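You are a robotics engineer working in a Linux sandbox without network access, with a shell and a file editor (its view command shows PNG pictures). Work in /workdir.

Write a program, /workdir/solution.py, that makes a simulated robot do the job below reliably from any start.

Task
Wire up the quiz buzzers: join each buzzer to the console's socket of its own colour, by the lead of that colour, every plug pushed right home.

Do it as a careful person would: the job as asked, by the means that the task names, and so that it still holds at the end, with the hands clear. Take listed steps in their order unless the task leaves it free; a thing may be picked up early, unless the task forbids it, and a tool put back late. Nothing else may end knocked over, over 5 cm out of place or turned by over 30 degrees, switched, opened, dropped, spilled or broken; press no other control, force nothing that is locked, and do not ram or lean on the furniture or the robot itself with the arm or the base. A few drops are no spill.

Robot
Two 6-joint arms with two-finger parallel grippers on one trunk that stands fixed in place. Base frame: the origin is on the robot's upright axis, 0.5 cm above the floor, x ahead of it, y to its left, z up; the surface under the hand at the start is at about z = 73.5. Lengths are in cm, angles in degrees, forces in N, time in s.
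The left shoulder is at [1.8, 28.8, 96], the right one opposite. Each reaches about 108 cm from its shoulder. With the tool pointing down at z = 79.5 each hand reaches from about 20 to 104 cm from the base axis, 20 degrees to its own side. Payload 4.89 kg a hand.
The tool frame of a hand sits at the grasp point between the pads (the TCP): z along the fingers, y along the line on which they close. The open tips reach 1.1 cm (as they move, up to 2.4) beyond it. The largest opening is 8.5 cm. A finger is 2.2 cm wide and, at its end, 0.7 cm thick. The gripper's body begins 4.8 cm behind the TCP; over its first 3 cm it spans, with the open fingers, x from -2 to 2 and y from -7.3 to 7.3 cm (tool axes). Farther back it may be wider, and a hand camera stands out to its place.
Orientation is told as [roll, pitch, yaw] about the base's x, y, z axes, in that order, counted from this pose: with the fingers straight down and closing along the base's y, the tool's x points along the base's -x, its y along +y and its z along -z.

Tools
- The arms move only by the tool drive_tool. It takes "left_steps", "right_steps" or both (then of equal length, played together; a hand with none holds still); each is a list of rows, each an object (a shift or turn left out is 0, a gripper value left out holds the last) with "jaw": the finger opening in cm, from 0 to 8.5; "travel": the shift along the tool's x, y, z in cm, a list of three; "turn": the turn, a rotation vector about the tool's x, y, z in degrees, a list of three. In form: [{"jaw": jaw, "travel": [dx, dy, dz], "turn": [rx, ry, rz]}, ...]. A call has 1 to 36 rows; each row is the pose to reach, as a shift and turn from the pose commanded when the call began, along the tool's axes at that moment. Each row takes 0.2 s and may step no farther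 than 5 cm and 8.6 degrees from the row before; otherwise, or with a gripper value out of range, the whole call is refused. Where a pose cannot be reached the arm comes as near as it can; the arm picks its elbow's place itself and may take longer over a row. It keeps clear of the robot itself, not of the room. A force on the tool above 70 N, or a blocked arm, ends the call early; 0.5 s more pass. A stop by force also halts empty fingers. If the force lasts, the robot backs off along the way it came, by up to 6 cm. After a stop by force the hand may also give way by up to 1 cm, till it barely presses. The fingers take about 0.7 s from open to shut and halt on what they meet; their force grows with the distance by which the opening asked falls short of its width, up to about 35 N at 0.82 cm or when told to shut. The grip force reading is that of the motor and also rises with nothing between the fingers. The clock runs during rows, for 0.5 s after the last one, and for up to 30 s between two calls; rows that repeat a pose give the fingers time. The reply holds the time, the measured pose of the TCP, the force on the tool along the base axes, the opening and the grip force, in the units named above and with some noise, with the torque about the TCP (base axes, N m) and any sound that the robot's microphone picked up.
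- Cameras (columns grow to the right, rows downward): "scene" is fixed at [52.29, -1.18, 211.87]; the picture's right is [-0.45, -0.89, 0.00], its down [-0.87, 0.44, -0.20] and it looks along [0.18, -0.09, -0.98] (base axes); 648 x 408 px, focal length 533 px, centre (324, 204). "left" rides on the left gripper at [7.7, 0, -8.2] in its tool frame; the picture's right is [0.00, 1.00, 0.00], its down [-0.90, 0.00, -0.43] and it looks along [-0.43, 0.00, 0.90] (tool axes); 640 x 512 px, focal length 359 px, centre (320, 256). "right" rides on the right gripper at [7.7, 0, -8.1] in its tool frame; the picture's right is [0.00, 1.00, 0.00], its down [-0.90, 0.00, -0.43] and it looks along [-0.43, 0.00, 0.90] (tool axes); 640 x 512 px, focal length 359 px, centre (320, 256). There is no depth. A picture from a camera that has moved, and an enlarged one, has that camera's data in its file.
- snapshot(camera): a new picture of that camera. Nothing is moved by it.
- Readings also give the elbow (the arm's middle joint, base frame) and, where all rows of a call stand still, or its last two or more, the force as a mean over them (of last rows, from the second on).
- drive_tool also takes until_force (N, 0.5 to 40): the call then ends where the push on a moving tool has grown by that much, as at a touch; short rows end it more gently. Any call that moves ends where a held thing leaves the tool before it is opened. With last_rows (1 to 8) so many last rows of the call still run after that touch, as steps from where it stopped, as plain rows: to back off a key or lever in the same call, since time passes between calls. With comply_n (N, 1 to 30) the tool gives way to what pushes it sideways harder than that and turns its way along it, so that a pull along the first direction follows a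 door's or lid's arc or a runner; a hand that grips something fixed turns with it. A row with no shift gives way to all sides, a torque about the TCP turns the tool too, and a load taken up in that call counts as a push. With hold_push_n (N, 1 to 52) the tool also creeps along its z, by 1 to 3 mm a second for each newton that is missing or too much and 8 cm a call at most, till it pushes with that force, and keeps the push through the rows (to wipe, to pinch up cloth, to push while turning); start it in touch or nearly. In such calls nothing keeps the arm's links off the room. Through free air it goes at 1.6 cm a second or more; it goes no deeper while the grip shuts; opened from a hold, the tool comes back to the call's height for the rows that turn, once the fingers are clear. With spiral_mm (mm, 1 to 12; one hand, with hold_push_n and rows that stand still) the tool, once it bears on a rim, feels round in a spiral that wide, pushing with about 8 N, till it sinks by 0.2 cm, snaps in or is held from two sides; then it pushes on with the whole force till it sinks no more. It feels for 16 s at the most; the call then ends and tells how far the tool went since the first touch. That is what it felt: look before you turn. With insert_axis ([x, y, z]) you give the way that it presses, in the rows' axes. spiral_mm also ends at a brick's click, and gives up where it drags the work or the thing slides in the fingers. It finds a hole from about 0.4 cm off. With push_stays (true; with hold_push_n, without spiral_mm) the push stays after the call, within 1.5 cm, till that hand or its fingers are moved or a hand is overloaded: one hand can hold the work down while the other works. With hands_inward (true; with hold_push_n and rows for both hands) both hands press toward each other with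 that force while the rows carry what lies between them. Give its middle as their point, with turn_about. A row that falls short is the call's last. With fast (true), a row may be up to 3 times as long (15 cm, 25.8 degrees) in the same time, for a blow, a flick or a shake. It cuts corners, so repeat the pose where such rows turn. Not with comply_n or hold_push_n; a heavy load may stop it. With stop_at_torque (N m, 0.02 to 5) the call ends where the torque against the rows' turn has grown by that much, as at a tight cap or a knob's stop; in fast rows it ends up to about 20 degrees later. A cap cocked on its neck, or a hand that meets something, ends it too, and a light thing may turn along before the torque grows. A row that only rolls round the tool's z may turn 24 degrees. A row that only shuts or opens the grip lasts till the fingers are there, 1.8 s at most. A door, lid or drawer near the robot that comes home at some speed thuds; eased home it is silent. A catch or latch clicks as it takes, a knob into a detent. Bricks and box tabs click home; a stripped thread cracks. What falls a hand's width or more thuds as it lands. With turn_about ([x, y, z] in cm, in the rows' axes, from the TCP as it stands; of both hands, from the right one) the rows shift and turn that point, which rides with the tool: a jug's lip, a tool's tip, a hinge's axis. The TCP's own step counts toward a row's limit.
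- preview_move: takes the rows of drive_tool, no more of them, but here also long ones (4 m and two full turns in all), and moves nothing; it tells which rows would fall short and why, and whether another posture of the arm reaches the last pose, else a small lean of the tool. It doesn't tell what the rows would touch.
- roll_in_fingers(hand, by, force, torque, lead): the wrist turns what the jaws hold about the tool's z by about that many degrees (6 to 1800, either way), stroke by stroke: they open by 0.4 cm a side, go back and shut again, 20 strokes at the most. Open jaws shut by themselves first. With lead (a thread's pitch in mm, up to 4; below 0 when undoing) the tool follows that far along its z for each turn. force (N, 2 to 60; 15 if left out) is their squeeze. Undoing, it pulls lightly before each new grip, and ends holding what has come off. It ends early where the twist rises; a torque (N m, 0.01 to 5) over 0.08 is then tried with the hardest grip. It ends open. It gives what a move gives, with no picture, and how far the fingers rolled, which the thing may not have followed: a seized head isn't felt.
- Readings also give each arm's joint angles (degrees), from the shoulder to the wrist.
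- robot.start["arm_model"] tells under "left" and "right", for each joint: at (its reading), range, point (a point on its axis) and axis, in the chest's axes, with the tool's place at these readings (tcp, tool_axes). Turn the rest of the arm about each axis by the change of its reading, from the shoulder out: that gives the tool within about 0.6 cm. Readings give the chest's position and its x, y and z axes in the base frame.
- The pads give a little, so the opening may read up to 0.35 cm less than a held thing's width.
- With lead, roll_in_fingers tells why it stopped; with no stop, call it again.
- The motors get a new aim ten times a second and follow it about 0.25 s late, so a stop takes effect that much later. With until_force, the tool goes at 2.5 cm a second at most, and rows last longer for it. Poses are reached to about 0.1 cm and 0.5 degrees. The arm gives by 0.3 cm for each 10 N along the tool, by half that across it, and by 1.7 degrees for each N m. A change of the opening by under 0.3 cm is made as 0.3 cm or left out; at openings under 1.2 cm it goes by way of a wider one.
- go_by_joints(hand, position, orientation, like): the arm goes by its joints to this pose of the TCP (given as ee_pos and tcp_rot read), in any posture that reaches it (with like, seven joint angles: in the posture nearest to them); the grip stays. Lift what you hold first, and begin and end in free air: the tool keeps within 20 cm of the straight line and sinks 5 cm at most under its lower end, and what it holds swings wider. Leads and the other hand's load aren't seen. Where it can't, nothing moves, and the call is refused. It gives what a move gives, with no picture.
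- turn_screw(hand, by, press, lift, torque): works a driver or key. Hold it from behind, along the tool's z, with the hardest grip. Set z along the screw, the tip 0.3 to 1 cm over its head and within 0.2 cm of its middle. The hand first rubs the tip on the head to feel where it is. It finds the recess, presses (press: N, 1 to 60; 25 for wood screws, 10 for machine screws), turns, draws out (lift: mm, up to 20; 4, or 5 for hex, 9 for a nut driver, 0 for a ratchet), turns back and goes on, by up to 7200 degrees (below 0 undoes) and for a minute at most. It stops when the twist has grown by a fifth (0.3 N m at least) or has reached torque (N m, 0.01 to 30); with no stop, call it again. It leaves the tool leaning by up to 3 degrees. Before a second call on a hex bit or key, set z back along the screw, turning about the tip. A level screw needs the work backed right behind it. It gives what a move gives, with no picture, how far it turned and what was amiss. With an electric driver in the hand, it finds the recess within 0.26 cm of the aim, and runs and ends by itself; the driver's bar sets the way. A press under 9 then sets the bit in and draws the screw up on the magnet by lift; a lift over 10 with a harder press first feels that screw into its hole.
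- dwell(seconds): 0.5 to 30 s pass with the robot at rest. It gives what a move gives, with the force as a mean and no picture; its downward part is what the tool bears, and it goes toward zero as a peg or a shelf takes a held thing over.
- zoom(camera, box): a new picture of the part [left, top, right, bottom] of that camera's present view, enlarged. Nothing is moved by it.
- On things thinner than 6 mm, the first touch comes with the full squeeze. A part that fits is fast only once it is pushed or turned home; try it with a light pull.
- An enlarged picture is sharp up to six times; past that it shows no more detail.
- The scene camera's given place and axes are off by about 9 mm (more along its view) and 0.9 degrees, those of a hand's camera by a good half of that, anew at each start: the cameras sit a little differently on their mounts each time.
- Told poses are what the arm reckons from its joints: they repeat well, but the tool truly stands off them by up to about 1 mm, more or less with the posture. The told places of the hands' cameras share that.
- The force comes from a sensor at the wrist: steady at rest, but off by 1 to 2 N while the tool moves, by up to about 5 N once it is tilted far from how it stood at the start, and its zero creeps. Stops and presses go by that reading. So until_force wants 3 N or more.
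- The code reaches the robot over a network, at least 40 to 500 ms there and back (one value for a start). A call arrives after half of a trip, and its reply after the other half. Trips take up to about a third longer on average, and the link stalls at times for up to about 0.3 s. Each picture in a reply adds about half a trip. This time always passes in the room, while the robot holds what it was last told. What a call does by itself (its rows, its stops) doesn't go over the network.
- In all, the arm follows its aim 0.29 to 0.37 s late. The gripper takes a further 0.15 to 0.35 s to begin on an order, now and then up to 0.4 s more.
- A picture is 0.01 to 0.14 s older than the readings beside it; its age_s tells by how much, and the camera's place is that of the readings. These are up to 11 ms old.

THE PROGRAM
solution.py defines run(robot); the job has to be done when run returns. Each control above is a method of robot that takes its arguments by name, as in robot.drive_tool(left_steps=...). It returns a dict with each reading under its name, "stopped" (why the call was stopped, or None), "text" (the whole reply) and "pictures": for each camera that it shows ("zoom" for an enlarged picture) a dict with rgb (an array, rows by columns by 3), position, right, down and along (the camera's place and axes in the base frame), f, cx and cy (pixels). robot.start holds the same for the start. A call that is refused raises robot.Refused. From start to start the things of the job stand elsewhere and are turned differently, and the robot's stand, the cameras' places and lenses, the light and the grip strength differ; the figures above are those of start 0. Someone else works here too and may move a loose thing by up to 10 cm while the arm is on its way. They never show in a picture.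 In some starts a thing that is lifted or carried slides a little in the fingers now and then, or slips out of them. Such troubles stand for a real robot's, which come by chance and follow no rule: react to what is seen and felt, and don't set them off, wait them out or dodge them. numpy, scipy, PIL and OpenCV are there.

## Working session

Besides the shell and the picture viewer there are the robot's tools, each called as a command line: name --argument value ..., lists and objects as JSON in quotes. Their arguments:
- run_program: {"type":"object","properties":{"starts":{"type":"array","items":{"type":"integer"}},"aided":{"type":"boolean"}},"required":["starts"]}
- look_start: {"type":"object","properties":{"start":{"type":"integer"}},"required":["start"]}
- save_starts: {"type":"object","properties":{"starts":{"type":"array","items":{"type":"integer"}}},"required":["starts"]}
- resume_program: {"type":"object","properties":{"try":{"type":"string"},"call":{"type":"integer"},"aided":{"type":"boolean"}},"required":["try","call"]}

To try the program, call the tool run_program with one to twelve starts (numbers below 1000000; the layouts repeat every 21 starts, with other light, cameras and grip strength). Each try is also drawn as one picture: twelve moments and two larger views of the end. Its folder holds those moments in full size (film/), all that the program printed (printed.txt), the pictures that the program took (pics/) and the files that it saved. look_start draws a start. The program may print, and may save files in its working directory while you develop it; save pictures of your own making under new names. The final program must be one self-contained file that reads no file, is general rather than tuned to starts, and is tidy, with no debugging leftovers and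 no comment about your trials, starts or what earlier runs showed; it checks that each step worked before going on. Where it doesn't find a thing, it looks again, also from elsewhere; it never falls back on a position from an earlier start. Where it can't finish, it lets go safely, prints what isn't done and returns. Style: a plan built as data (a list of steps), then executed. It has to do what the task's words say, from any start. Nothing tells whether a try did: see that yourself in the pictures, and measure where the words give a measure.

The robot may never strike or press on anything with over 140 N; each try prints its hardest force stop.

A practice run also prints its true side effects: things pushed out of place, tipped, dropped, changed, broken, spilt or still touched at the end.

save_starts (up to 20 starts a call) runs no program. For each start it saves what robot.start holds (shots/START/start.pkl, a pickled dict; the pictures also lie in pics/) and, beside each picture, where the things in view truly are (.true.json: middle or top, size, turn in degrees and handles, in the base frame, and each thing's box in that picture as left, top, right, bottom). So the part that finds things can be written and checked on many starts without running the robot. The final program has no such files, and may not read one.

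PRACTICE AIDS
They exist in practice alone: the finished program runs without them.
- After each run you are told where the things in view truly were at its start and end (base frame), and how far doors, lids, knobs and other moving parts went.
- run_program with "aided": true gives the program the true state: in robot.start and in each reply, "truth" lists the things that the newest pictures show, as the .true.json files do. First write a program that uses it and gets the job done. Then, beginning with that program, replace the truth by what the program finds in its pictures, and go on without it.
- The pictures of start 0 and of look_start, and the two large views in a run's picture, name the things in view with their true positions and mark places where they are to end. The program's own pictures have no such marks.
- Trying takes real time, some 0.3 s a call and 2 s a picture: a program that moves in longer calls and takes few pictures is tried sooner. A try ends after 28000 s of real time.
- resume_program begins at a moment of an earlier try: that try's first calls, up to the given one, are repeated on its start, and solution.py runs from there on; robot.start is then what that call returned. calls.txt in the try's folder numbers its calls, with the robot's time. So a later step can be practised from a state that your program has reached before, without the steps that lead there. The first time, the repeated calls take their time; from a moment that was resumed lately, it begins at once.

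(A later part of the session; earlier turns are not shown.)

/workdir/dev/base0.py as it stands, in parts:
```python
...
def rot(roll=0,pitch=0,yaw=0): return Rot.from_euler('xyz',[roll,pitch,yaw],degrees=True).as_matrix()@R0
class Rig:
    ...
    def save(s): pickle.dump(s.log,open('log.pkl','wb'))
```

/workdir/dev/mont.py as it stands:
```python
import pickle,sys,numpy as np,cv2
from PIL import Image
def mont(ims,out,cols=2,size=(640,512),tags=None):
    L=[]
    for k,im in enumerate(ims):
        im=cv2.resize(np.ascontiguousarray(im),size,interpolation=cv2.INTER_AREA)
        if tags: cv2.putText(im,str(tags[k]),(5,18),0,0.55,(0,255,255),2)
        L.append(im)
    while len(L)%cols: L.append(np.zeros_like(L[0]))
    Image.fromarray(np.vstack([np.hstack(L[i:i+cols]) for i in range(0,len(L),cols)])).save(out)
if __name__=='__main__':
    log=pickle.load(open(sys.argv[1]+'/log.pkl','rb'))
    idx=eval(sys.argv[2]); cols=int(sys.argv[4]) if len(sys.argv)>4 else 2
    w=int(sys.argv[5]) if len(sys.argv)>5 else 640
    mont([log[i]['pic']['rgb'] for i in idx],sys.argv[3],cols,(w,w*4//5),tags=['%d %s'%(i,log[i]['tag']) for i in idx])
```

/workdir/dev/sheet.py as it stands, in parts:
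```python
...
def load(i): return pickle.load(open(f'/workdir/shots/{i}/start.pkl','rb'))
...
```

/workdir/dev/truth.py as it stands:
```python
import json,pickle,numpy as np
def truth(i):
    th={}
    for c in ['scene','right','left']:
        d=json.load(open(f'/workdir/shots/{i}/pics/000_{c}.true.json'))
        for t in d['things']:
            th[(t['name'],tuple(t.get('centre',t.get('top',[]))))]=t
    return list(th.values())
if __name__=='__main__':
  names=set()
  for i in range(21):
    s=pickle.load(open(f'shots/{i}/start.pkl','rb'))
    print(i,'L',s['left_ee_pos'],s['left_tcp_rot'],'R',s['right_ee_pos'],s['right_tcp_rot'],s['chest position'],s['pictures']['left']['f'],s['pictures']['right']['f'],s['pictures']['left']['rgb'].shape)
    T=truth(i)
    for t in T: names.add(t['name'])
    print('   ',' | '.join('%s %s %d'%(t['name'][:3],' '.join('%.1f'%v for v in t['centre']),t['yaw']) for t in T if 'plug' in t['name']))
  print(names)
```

View /workdir/out/a.png

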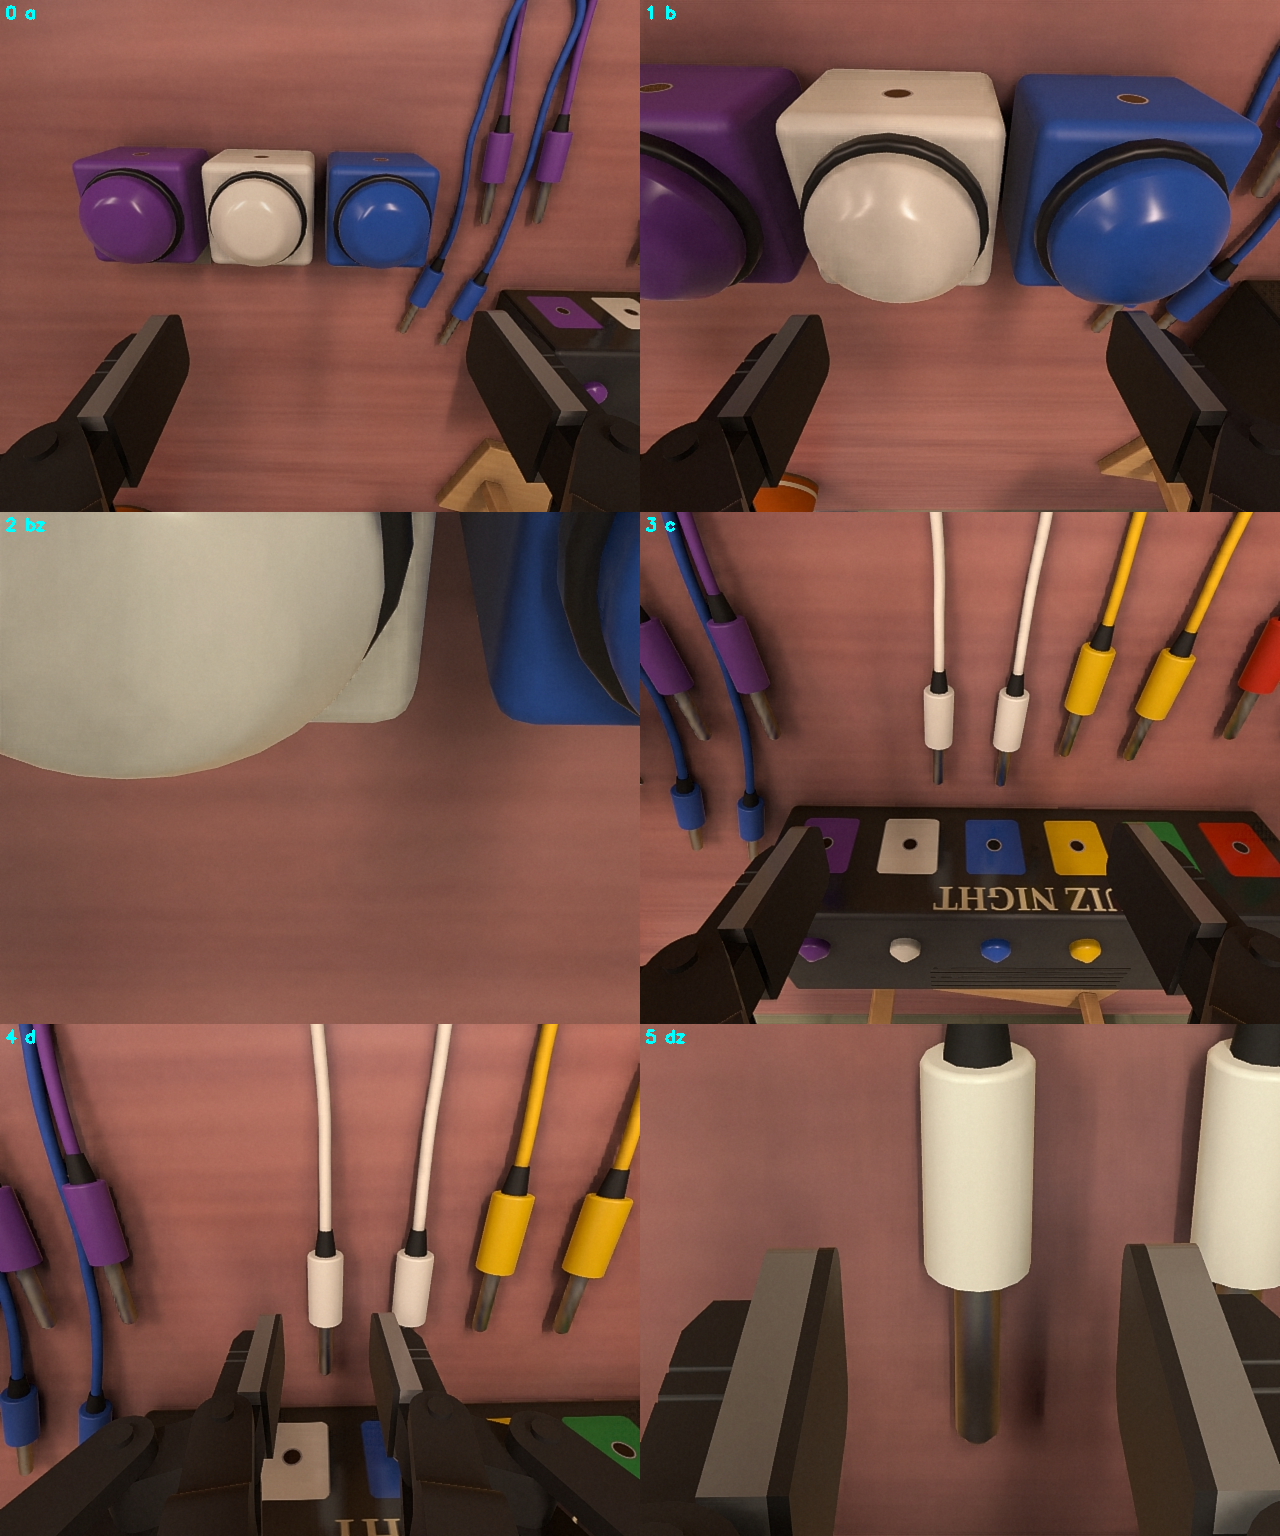

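View /workdir/out/b.png

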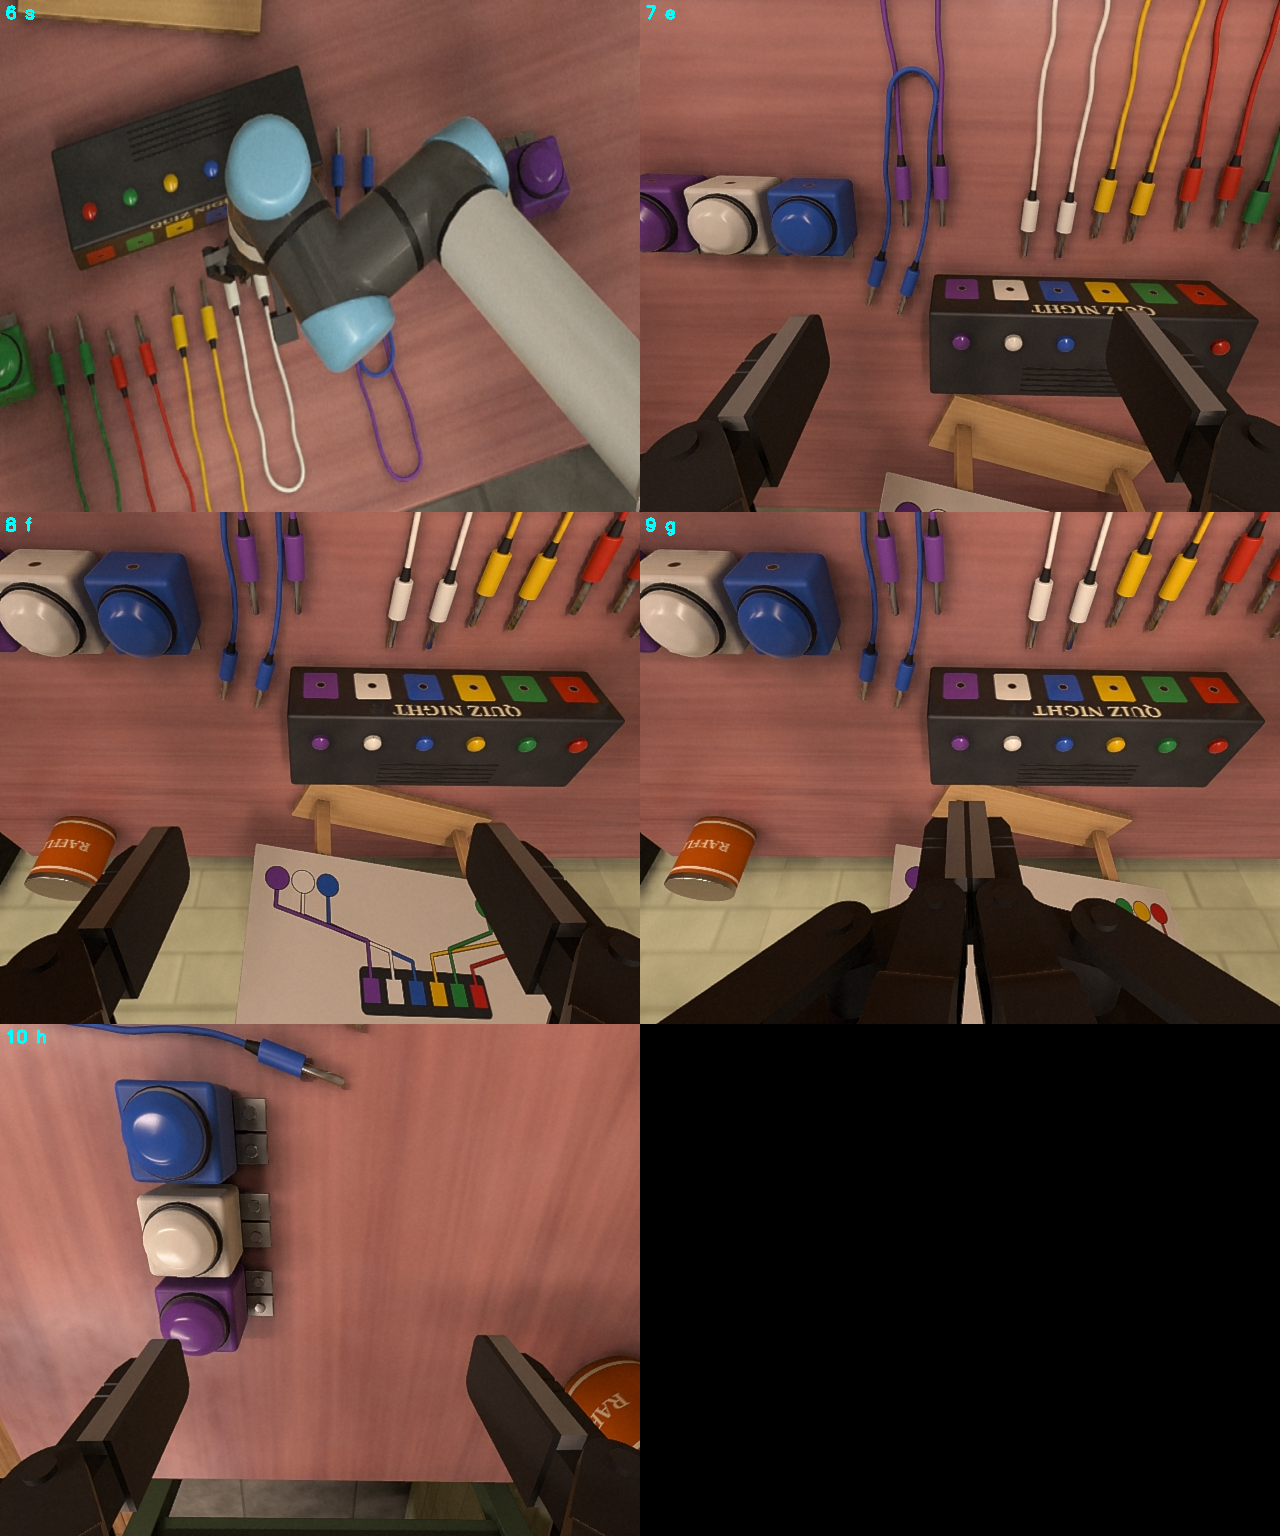

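```bash
cd /workdir; cat > dev/geo.py <<'E'
import pickle,numpy as np
np.set_printoptions(precision=2,suppress=True,linewidth=150)
def ray(p,uv):
    d=np.array(p['along'])+np.array(p['right'])*(uv[0]-p['cx'])/p['f']+np.array(p['down'])*(uv[1]-p['cy'])/p['f']
    return np.array(p['position']),d/np.linalg.norm(d)
def tri(obs):
    A=np.zeros((3,3));b=np.zeros(3)
    for p,uv in obs:
        o,d=ray(p,uv);M=np.eye(3)-np.outer(d,d);A+=M;b+=M@o
    return np.linalg.solve(A,b)
def onz(p,uv,z):
    o,d=ray(p,uv);return o+d*(z-o[2])/d[2]
E
cd dev; python3 -c "
from geo import *
L=[l['pic'] for l in pickle.load(open('../runs/003_start0/log.pkl','rb'))]
S=pickle.load(open('../shots/0/start.pkl','rb'))['pictures']
print('c white',tri([(L[3],(270,332)),(L[7],(370,289)),(L[8],(372,174)),(L[4],(292,433))]))
print('c blue',tri([(L[3],(354,333)),(L[7],(418,290)),(L[8],(422,175))]))
print('c red',tri([(L[3],(601,336)),(L[7],(562,294)),(L[8],(573,177))]))
print('c purple',tri([(L[3],(186,331)),(L[7],(322,288)),(L[8],(321,173))]))
print('b white',tri([(L[0],(261,157)),(L[1],(258,93)),(L[7],(90,183)),(L[8],(34,52)),(S['right'],(231,314))]))
print('b blue',tri([(L[0],(380,160)),(L[1],(492,99)),(L[7],(172,186)),(L[8],(132,55)),(S['right'],(294,324))]))
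print('b purple',tri([(L[0],(142,154)),(L[1],(15,88)),(S['right'],(171,306))]))
for n,uv in [('tip',(325,351)),('barrel front',(325,302)),('barrel back',(325,227)),('relief back',(325,207))]: print(n,onz(L[4],uv,74.2))
print('console top front right corner',tri([(L[7],(291,313)),(L[8],(288,203))]))
print('console top back right corner',tri([(L[7],(291,390)),(L[8],(291,269))]))
print('console bottom front right corner',tri([(L[7],(294,275)),(L[8],(292,156)),(L[3],(152,294))]))
print('blue buzzer top front left',tri([(L[0],(438,176)),(L[1],(620,130)),(L[8],(195,75))]))
print('sign bottom right',tri([(L[7],(246,472)),(L[8],(255,332))]))
"
```

```text
c white [ 86.4  -22.07  77.03]
c blue [ 87.45 -17.4   76.77]
c red [90.31 -3.19 76.72]
c purple [ 85.55 -26.82  76.82]
b white [ 71.51 -44.97  76.88]
b blue [ 72.9  -38.19  76.86]
b purple [ 70.11 -51.4   77.18]
tip [ 84.93 -20.13  74.2 ]
barrel front [ 82.18 -19.52  74.2 ]
barrel back [ 78.64 -18.73  74.2 ]
relief back [ 77.8  -18.55  74.2 ]
console top front right corner [ 86.9  -30.19  78.6 ]
console top back right corner [ 96.68 -32.23  78.8 ]
console bottom front right corner [ 85.13 -29.75  73.92]
blue buzzer top front left [ 74.49 -34.49  77.08]
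sign bottom right [104.59 -38.74  82.18]
```

save_starts --starts '[21,22,23,24,25,26,27,28,29,30,31,32,33,34,35,36,37,38,39,40]'

```text
shots/21: start.pkl, pics/000_scene.true.json, pics/000_right.true.json, pics/000_left.true.json
shots/22: start.pkl, pics/000_scene.true.json, pics/000_right.true.json, pics/000_left.true.json
shots/23: start.pkl, pics/000_scene.true.json, pics/000_right.true.json, pics/000_left.true.json
shots/24: start.pkl, pics/000_scene.true.json, pics/000_right.true.json, pics/000_left.true.json
shots/25: start.pkl, pics/000_scene.true.json, pics/000_right.true.json, pics/000_left.true.json
shots/26: start.pkl, pics/000_scene.true.json, pics/000_right.true.json, pics/000_left.true.json
shots/27: start.pkl, pics/000_scene.true.json, pics/000_right.true.json, pics/000_left.true.json
shots/28: start.pkl, pics/000_scene.true.json, pics/000_right.true.json, pics/000_left.true.json
shots/29: start.pkl, pics/000_scene.true.json, pics/000_right.true.json, pics/000_left.true.json
shots/30: start.pkl, pics/000_scene.true.json, pics/000_right.true.json, pics/000_left.true.json
shots/31: start.pkl, pics/000_scene.true.json, pics/000_right.true.json, pics/000_left.true.json
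shots/32: start.pkl, pics/000_scene.true.json, pics/000_right.true.json, pics/000_left.true.json
shots/33: start.pkl, pics/000_scene.true.json, pics/000_right.true.json, pics/000_left.true.json
shots/34: start.pkl, pics/000_scene.true.json, pics/000_right.true.json, pics/000_left.true.json
shots/35: start.pkl, pics/000_scene.true.json, pics/000_right.true.json, pics/000_left.true.json
shots/36: start.pkl, pics/000_scene.true.json, pics/000_right.true.json, pics/000_left.true.json
shots/37: start.pkl, pics/000_scene.true.json, pics/000_right.true.json, pics/000_left.true.json
shots/38: start.pkl, pics/000_scene.true.json, pics/000_right.true.json, pics/000_left.true.json
shots/39: start.pkl, pics/000_scene.true.json, pics/000_right.true.json, pics/000_left.true.json
shots/40: start.pkl, pics/000_scene.true.json, pics/000_right.true.json, pics/000_left.true.json
```

save_starts --starts '[41,42,43,44,45,46,47,48,49,50,51,52,53,54,55,56,57,58,59,60]'

```text
shots/41: start.pkl, pics/000_scene.true.json, pics/000_right.true.json, pics/000_left.true.json
shots/42: start.pkl, pics/000_scene.true.json, pics/000_right.true.json, pics/000_left.true.json
shots/43: start.pkl, pics/000_scene.true.json, pics/000_right.true.json, pics/000_left.true.json
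shots/44: start.pkl, pics/000_scene.true.json, pics/000_right.true.json, pics/000_left.true.json
shots/45: start.pkl, pics/000_scene.true.json, pics/000_right.true.json, pics/000_left.true.json
shots/46: start.pkl, pics/000_scene.true.json, pics/000_right.true.json, pics/000_left.true.json
shots/47: start.pkl, pics/000_scene.true.json, pics/000_right.true.json, pics/000_left.true.json
shots/48: start.pkl, pics/000_scene.true.json, pics/000_right.true.json, pics/000_left.true.json
shots/49: start.pkl, pics/000_scene.true.json, pics/000_right.true.json, pics/000_left.true.json
shots/50: start.pkl, pics/000_scene.true.json, pics/000_right.true.json, pics/000_left.true.json
shots/51: start.pkl, pics/000_scene.true.json, pics/000_right.true.json, pics/000_left.true.json
shots/52: start.pkl, pics/000_scene.true.json, pics/000_right.true.json, pics/000_left.true.json
shots/53: start.pkl, pics/000_scene.true.json, pics/000_right.true.json, pics/000_left.true.json
shots/54: start.pkl, pics/000_scene.true.json, pics/000_right.true.json, pics/000_left.true.json
shots/55: start.pkl, pics/000_scene.true.json, pics/000_right.true.json, pics/000_left.true.json
shots/56: start.pkl, pics/000_scene.true.json, pics/000_right.true.json, pics/000_left.true.json
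shots/57: start.pkl, pics/000_scene.true.json, pics/000_right.true.json, pics/000_left.true.json
shots/58: start.pkl, pics/000_scene.true.json, pics/000_right.true.json, pics/000_left.true.json
shots/59: start.pkl, pics/000_scene.true.json, pics/000_right.true.json, pics/000_left.true.json
shots/60: start.pkl, pics/000_scene.true.json, pics/000_right.true.json, pics/000_left.true.json
```

```bash
cd /workdir/dev; python3 -c "import matplotlib" ; cat >> geo.py <<'E'
def proj(p,X):
    d=np.asarray(X,float)-p['position']
    z=d@p['along']
    return np.stack([p['cx']+p['f']*(d@p['right'])/z,p['cy']+p['f']*(d@p['down'])/z],-1)
E
cat > colstat.py <<'E'
from geo import *
from truth import truth
import cv2,json
from PIL import Image
rows=[];data=[]
for i in range(61):
    S=pickle.load(open(f'../shots/{i}/start.pkl','rb'))['pictures']
    T=truth(i)
    if i in (0,21,42,11,32,53): print(i,[(t['centre'],t['yaw']) for t in T if 'plug' in t['name']][::3])
    for c in ['left','right']:
        p=S[c];im=p['rgb']
        row={}
        for t in T:
            if 'plug' in t['name']:
                a=np.radians(t['yaw']+90);d=np.array([np.cos(a),np.sin(a),0])
                Xs=[np.array(t['centre'])-1.0*d]
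            elif t['name']=='purple lead':
                cs=np.array(t['corners']);k=np.argsort(-cs[:,0])[:2];e=cs[k];d=np.cross(e[0]-e[1],[0,0,1]);d/=np.linalg.norm(d);d*=np.sign(d[0])
                Xs=e+2.4*d
            else: continue
            for X in Xs:
                u,v=proj(p,X).round().astype(int)
                if not(12<u<628 and 12<v<500) or (v>300 and not 215<u<430): continue
                pa=im[v-12:v+13,u-12:u+13].reshape(-1,3).astype(float)
                bg=np.median(im[max(v-60,0):v+10,max(u-60,0):u+60].reshape(-1,3),0)
                dd=np.linalg.norm(pa-bg,axis=1)*(pa.max(1)>0.45*bg.max())
                col=np.median(pa[np.argsort(-dd)[:110]],0)
                row[t['name'].split()[0]]=col;row['table']=bg
        data.append((i,c,row))
pickle.dump(data,open('col.pkl','wb'))
names=['table','red','yellow','green','blue','white','purple']
img=np.zeros((7*40,len(data)*10,3),np.uint8)
for k,(i,c,row) in enumerate(data):
    for j,n in enumerate(names):
        if n in row: img[j*40:j*40+40,k*10:k*10+10]=row[n]
Image.fromarray(img).save('../out/a.png')
for n in names:
    A=np.array([r[n] for _,_,r in data if n in r],np.float32)
    H=cv2.cvtColor(A[None]/255,cv2.COLOR_RGB2HSV)[0]; H[:,0]=(H[:,0]+30)%360-30
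    print(n,len(A));print(np.percentile(H,[0,3,10,50,90,97,100],axis=0).T)
E
python3 colstat.py
```

```text
0 [([82.1, -0.7, 74.2], -98.0), ([81.1, -12.3, 74.2], -105.0), ([86.8, -33.1, 74.2], -120.0), ([81.8, -19.6, 74.2], -103.0)]
11 [([76.7, -31.5, 74.1], -125.0), ([71.2, -41.1, 74.1], -128.0), ([58.1, -53.5, 74.1], -134.0), ([66.8, -46.2, 74.1], -129.0)]
21 [([82.1, -0.7, 73.9], -98.0), ([81.1, -12.4, 73.9], -105.0), ([86.8, -33.2, 73.9], -120.0), ([81.8, -19.6, 73.9], -103.0)]
32 [([76.7, -31.5, 74.7], -125.0), ([71.2, -41.1, 74.7], -128.0), ([58.1, -53.5, 74.7], -134.0), ([66.8, -46.2, 74.7], -129.0)]
42 [([82.1, -0.7, 75.4], -98.0), ([81.1, -12.3, 75.4], -105.0), ([86.8, -33.1, 75.4], -120.0), ([81.8, -19.6, 75.4], -103.0)]
53 [([76.7, -31.5, 74.3], -125.0), ([71.2, -41.1, 74.3], -128.0), ([58.1, -53.5, 74.3], -134.0), ([66.8, -46.2, 74.3], -129.0)]
table 115
[[-2.31  5.08 10.14 28.   38.33 42.15 46.57]
 [ 0.33  0.4   0.45  0.59  0.72  0.77  0.82]
 [ 0.31  0.35  0.41  0.53  0.65  0.72  0.87]]
red 42
[[-3.13 -2.54  1.36  6.79 12.51 16.17 21.4 ]
 [ 0.66  0.72  0.76  0.85  0.9   0.92  0.92]
 [ 0.31  0.34  0.37  0.69  0.85  0.96  0.98]]
yellow 33
[[31.46 37.26 39.13 42.58 46.55 47.78 48.68]
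 [ 0.74  0.75  0.78  0.88  0.94  0.98  0.99]
 [ 0.43  0.67  0.8   0.9   1.    1.    1.  ]]
green 54
[[ 34.95 105.37 110.46 118.81 123.77 126.72 129.55]
 [  0.49   0.52   0.55   0.6    0.65   0.68   0.69]
 [  0.26   0.28   0.32   0.45   0.54   0.59   0.64]]
blue 64
[[  8.96  18.89 216.99 221.07 224.99 226.88 228.24]
 [  0.47   0.54   0.59   0.64   0.68   0.69   0.72]
 [  0.33   0.43   0.45   0.56   0.65   0.72   0.73]]
white 40
[[-13.33   8.34  22.13  35.5   53.1   59.81  67.66]
 [  0.02   0.09   0.12   0.17   0.27   0.28   0.32]
 [  0.72   0.81   0.84   0.92   1.     1.     1.  ]]
purple 59
[[-24.89  -5.82  19.13 292.58 304.8  312.97 328.45]
 [  0.26   0.37   0.44   0.52   0.56   0.58   0.77]
 [  0.27   0.3    0.39   0.53   0.62   0.65   0.7 ]]Traceback (most recent call last):
  File "<string>", line 1, in <module>
    import matplotlib
ModuleNotFoundError: No module named 'matplotlib'
```

View /workdir/out/a.png

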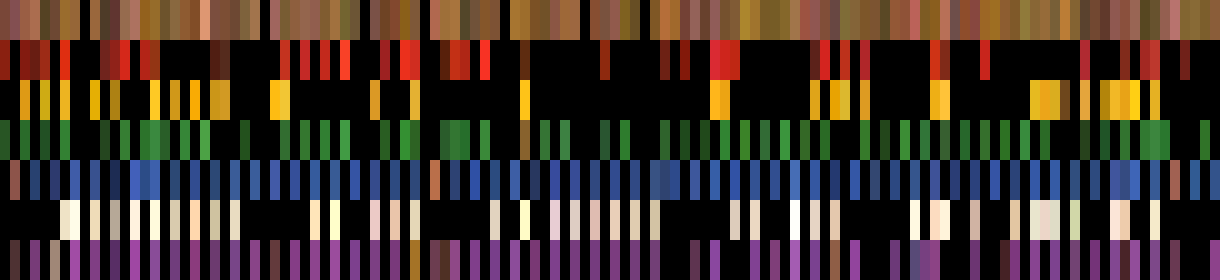

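```bash
cd /workdir/dev; python3 -c "
from geo import *
from base0 import *
np.set_printoptions(precision=3)
def m(rd,p,h):
    R=rot(*rd[h+'_tcp_rot']);C=np.stack([p['right'],p['down'],p['along']],1)
    return R.T@(p['position']-np.array(rd[h+'_ee_pos'])),R.T@C[:,2],R.T@C[:,0]
for l in pickle.load(open('../runs/003_start0/log.pkl','rb')):
    if l['cam']=='right': print(*m(l['last'],l['pic'],'right'))
for i in range(8):
    S=pickle.load(open(f'../shots/{i}/start.pkl','rb'))
    for h in ['left','right']: print(i,h,*m(S,S['pictures'][h],h))
"
cat > vis0.py <<'E'
import numpy as np, cv2
COLOURS=('red','yellow','green','blue','white','purple')
def colour_masks(rgb):
    hsv=cv2.cvtColor(cv2.GaussianBlur(rgb,(0,0),0.6).astype(np.float32)/255,cv2.COLOR_RGB2HSV)
    h,s,v=(hsv[...,0]+20)%360-20,hsv[...,1],hsv[...,2]
    ref=np.median(v[:v.shape[0]*3//5])
    return {'red':(h<20)&(s>0.68)&(v>0.2),
            'yellow':(h>28)&(h<62)&(s>0.68)&(v>0.35),
            'green':(h>85)&(h<170)&(s>0.35)&(v>0.13),
            'blue':(h>195)&(h<250)&(s>0.35)&(v>0.15),
            'white':(s<0.38)&(v>0.42),
            'purple':(h>258)&(h<328)&(s>0.33)&(v>0.15)}
def find_sockets(rgb):
    out=[]
    for c,m in colour_masks(rgb).items():
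        n,lab,st,cen=cv2.connectedComponentsWithStats((~m).astype(np.uint8),connectivity=8)
        for i in range(1,n):
            x,y,w,h,a=st[i]
            if a<6 or a>1500 or a<0.5*w*h: continue
            g=max(2,int(0.5*np.sqrt(a)))
            if x<g+1 or y<g+1 or x+w+g+1>m.shape[1] or y+h+g+1>m.shape[0]: continue
            sl=np.s_[y-g-1:y+h+g+1,x-g-1:x+w+g+1]
            d=cv2.distanceTransform((lab[sl]!=i).astype(np.uint8),cv2.DIST_L2,3)
            ring=(d>1)&(d<=g+1)
            if m[sl][ring].mean()<0.93: continue
            px=rgb[sl].astype(float);face=np.median(px[ring],0);k=face.argmax()
            if np.std(px[ring][:,k])>0.15*face[k]: continue
            if np.percentile(px[d==0][:,k],25)>0.85*face[k] and c not in('purple','green','blue'): continue
            out.append((c,cen[i],a))
    return out
E
cat > t1.py <<'E'
from geo import *
from vis0 import *
from mont import mont
from truth import truth
ims=[]
for i in range(61):
    S=pickle.load(open(f'../shots/{i}/start.pkl','rb'))['pictures']
    s=''
    for c in ['left','right','scene']:
        F=find_sockets(S[c]['rgb']);s+=' %s:%s'%(c,''.join(f[0][0] for f in F))
        im=S[c]['rgb'].copy()
        for n,uv,a in F: cv2.circle(im,tuple(int(x) for x in uv),9,(0,255,255),1)
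        if c!='scene': ims.append(im)
    if i<25: print(i,s)
mont(ims[6:8]+ims[14:16]+ims[22:24],'../out/a.png',2)
E
python3 t1.py
```

```text
[ 7.685 -0.06  -8.057] [-0.43  -0.002  0.903] [-0.     1.     0.002]
[ 7.714 -0.067 -8.037] [-0.431 -0.001  0.902] [0.    1.    0.001]
[ 7.718 -0.057 -8.028] [-0.431 -0.001  0.902] [0.    1.    0.001]
[ 7.707 -0.034 -8.066] [-0.429 -0.001  0.903] [0.    1.    0.002]
[ 7.671 -0.071 -8.037] [-0.43  -0.001  0.903] [-0.     1.     0.001]
[ 7.671 -0.071 -8.037] [-0.43  -0.001  0.903] [-0.     1.     0.001]
[ 7.712 -0.078 -8.06 ] [-0.43  -0.     0.903] [0.001 1.    0.001]
[ 7.692 -0.065 -8.034] [-0.43  -0.001  0.903] [0.001 1.    0.002]
[ 7.699 -0.055 -8.07 ] [-0.43  -0.002  0.903] [0.    1.    0.002]
[ 7.683 -0.089 -8.067] [-0.431 -0.001  0.902] [-0.001  1.     0.001]
0 left [ 7.79  0.1  -8.21] [-0.429 -0.002  0.903] [-0.001  1.     0.001]
0 right [ 7.67  -0.077 -8.05 ] [-0.43  -0.001  0.903] [-0.001  1.     0.   ]
1 left [ 7.775  0.102 -8.217] [-0.43   0.001  0.903] [-0.     1.    -0.002]
1 right [ 7.686 -0.084 -8.063] [-0.431  0.001  0.902] [ 0.002  1.    -0.001]
2 left [ 7.794  0.054 -8.186] [-0.43  -0.002  0.903] [-0.     1.     0.002]
2 right [ 7.65  -0.053 -7.97 ] [-0.43  -0.002  0.903] [-0.     1.     0.002]
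3 left [ 7.8    0.104 -8.19 ] [-0.43   0.001  0.903] [-0.     1.    -0.001]
3 right [ 7.69 -0.08 -8.05] [-0.43   0.001  0.903] [ 0.001  1.    -0.001]
4 left [ 7.77  0.09 -8.22] [-0.43  -0.002  0.903] [-0.001  1.     0.002]
4 right [ 7.7  -0.05 -8.02] [-0.431 -0.002  0.902] [-0.001  1.     0.002]
5 left [ 7.78  0.1  -8.2 ] [-0.43  -0.     0.903] [0.    1.    0.001]
5 right [ 7.69 -0.05 -8.04] [-0.43   0.     0.903] [0.001 1.    0.   ]
6 left [ 7.79  0.12 -8.19] [-0.43  -0.001  0.903] [-0.001  1.     0.001]
6 right [ 7.67 -0.05 -8.06] [-0.429 -0.001  0.903] [-0.001  1.     0.   ]
7 left [ 7.77   0.062 -8.19 ] [-0.43   0.     0.903] [-0.002  1.    -0.001]
7 right [ 7.7   -0.076 -8.07 ] [-0.43  -0.     0.903] [-0.001  1.     0.   ]
0  left:yggwp right:bbbbwwpp scene:ww
1  left:ryyggggbb right:gbbwppp scene:ywwwwwww
2  left:rygggbbw right:rbbbwwp scene:yyggbwwwwwww
3  left:ggbw right:bbbwwpppp scene:gbbwppp
4  left:ygggb right:yyggbbbwppp scene:gbbbwwppp
5  left:rryyggg right:bbbwwpp scene:bbwwppp
6  left:yggbwwp right:yggbbbbwwwwp scene:bbwwpp
7  left:yggbwp right:bbbpp scene:ryyggwwww
8  left:rryggw right:gbbwwpppp scene:bbwwwwwwwwwwwp
9  left:yggwp right:ygggbbbppp scene:bbwwp
10  left:ryggbwwwp right:ygbbbwwppp scene:bp
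11  left:rygg right:gbbbbwpp scene:gbwpp
12  left:rrygggwp right:gbbwppp scene:bbwwwp
13  left:yggww right:bbbwpppp scene:rygwwwww
14  left:ggbbbww right:bbbwwwwpppp scene:bbwwwwwwwwwwwpp
15  left:ryggwwp right:bbwwppp scene:gbbwwwwpp
16  left:rygggg right:bbbwwpp scene:ryyygggbwwwwwww
17  left:rggggww right:bbbwp scene:bbwwwwwwwpp
18  left:yyg right:ygbbbbwp scene:bbwwwpp
19  left:rygggwp right:ygggbbbbwpp scene:bbbwwpppp
20  left:yyggw right:ygbbbwwpppp scene:ygwwwwwww
21  left:ryygggg right:bbwwpp scene:ww
22  left:yygg right:gbbwwpppp scene:ryyggbbp
23  left:rrygggbwp right:bbbwwp scene:w
24  left:rryggwwwwp right:ygggbbbwpp scene:rygggbwwwwwwwwwwwww
```

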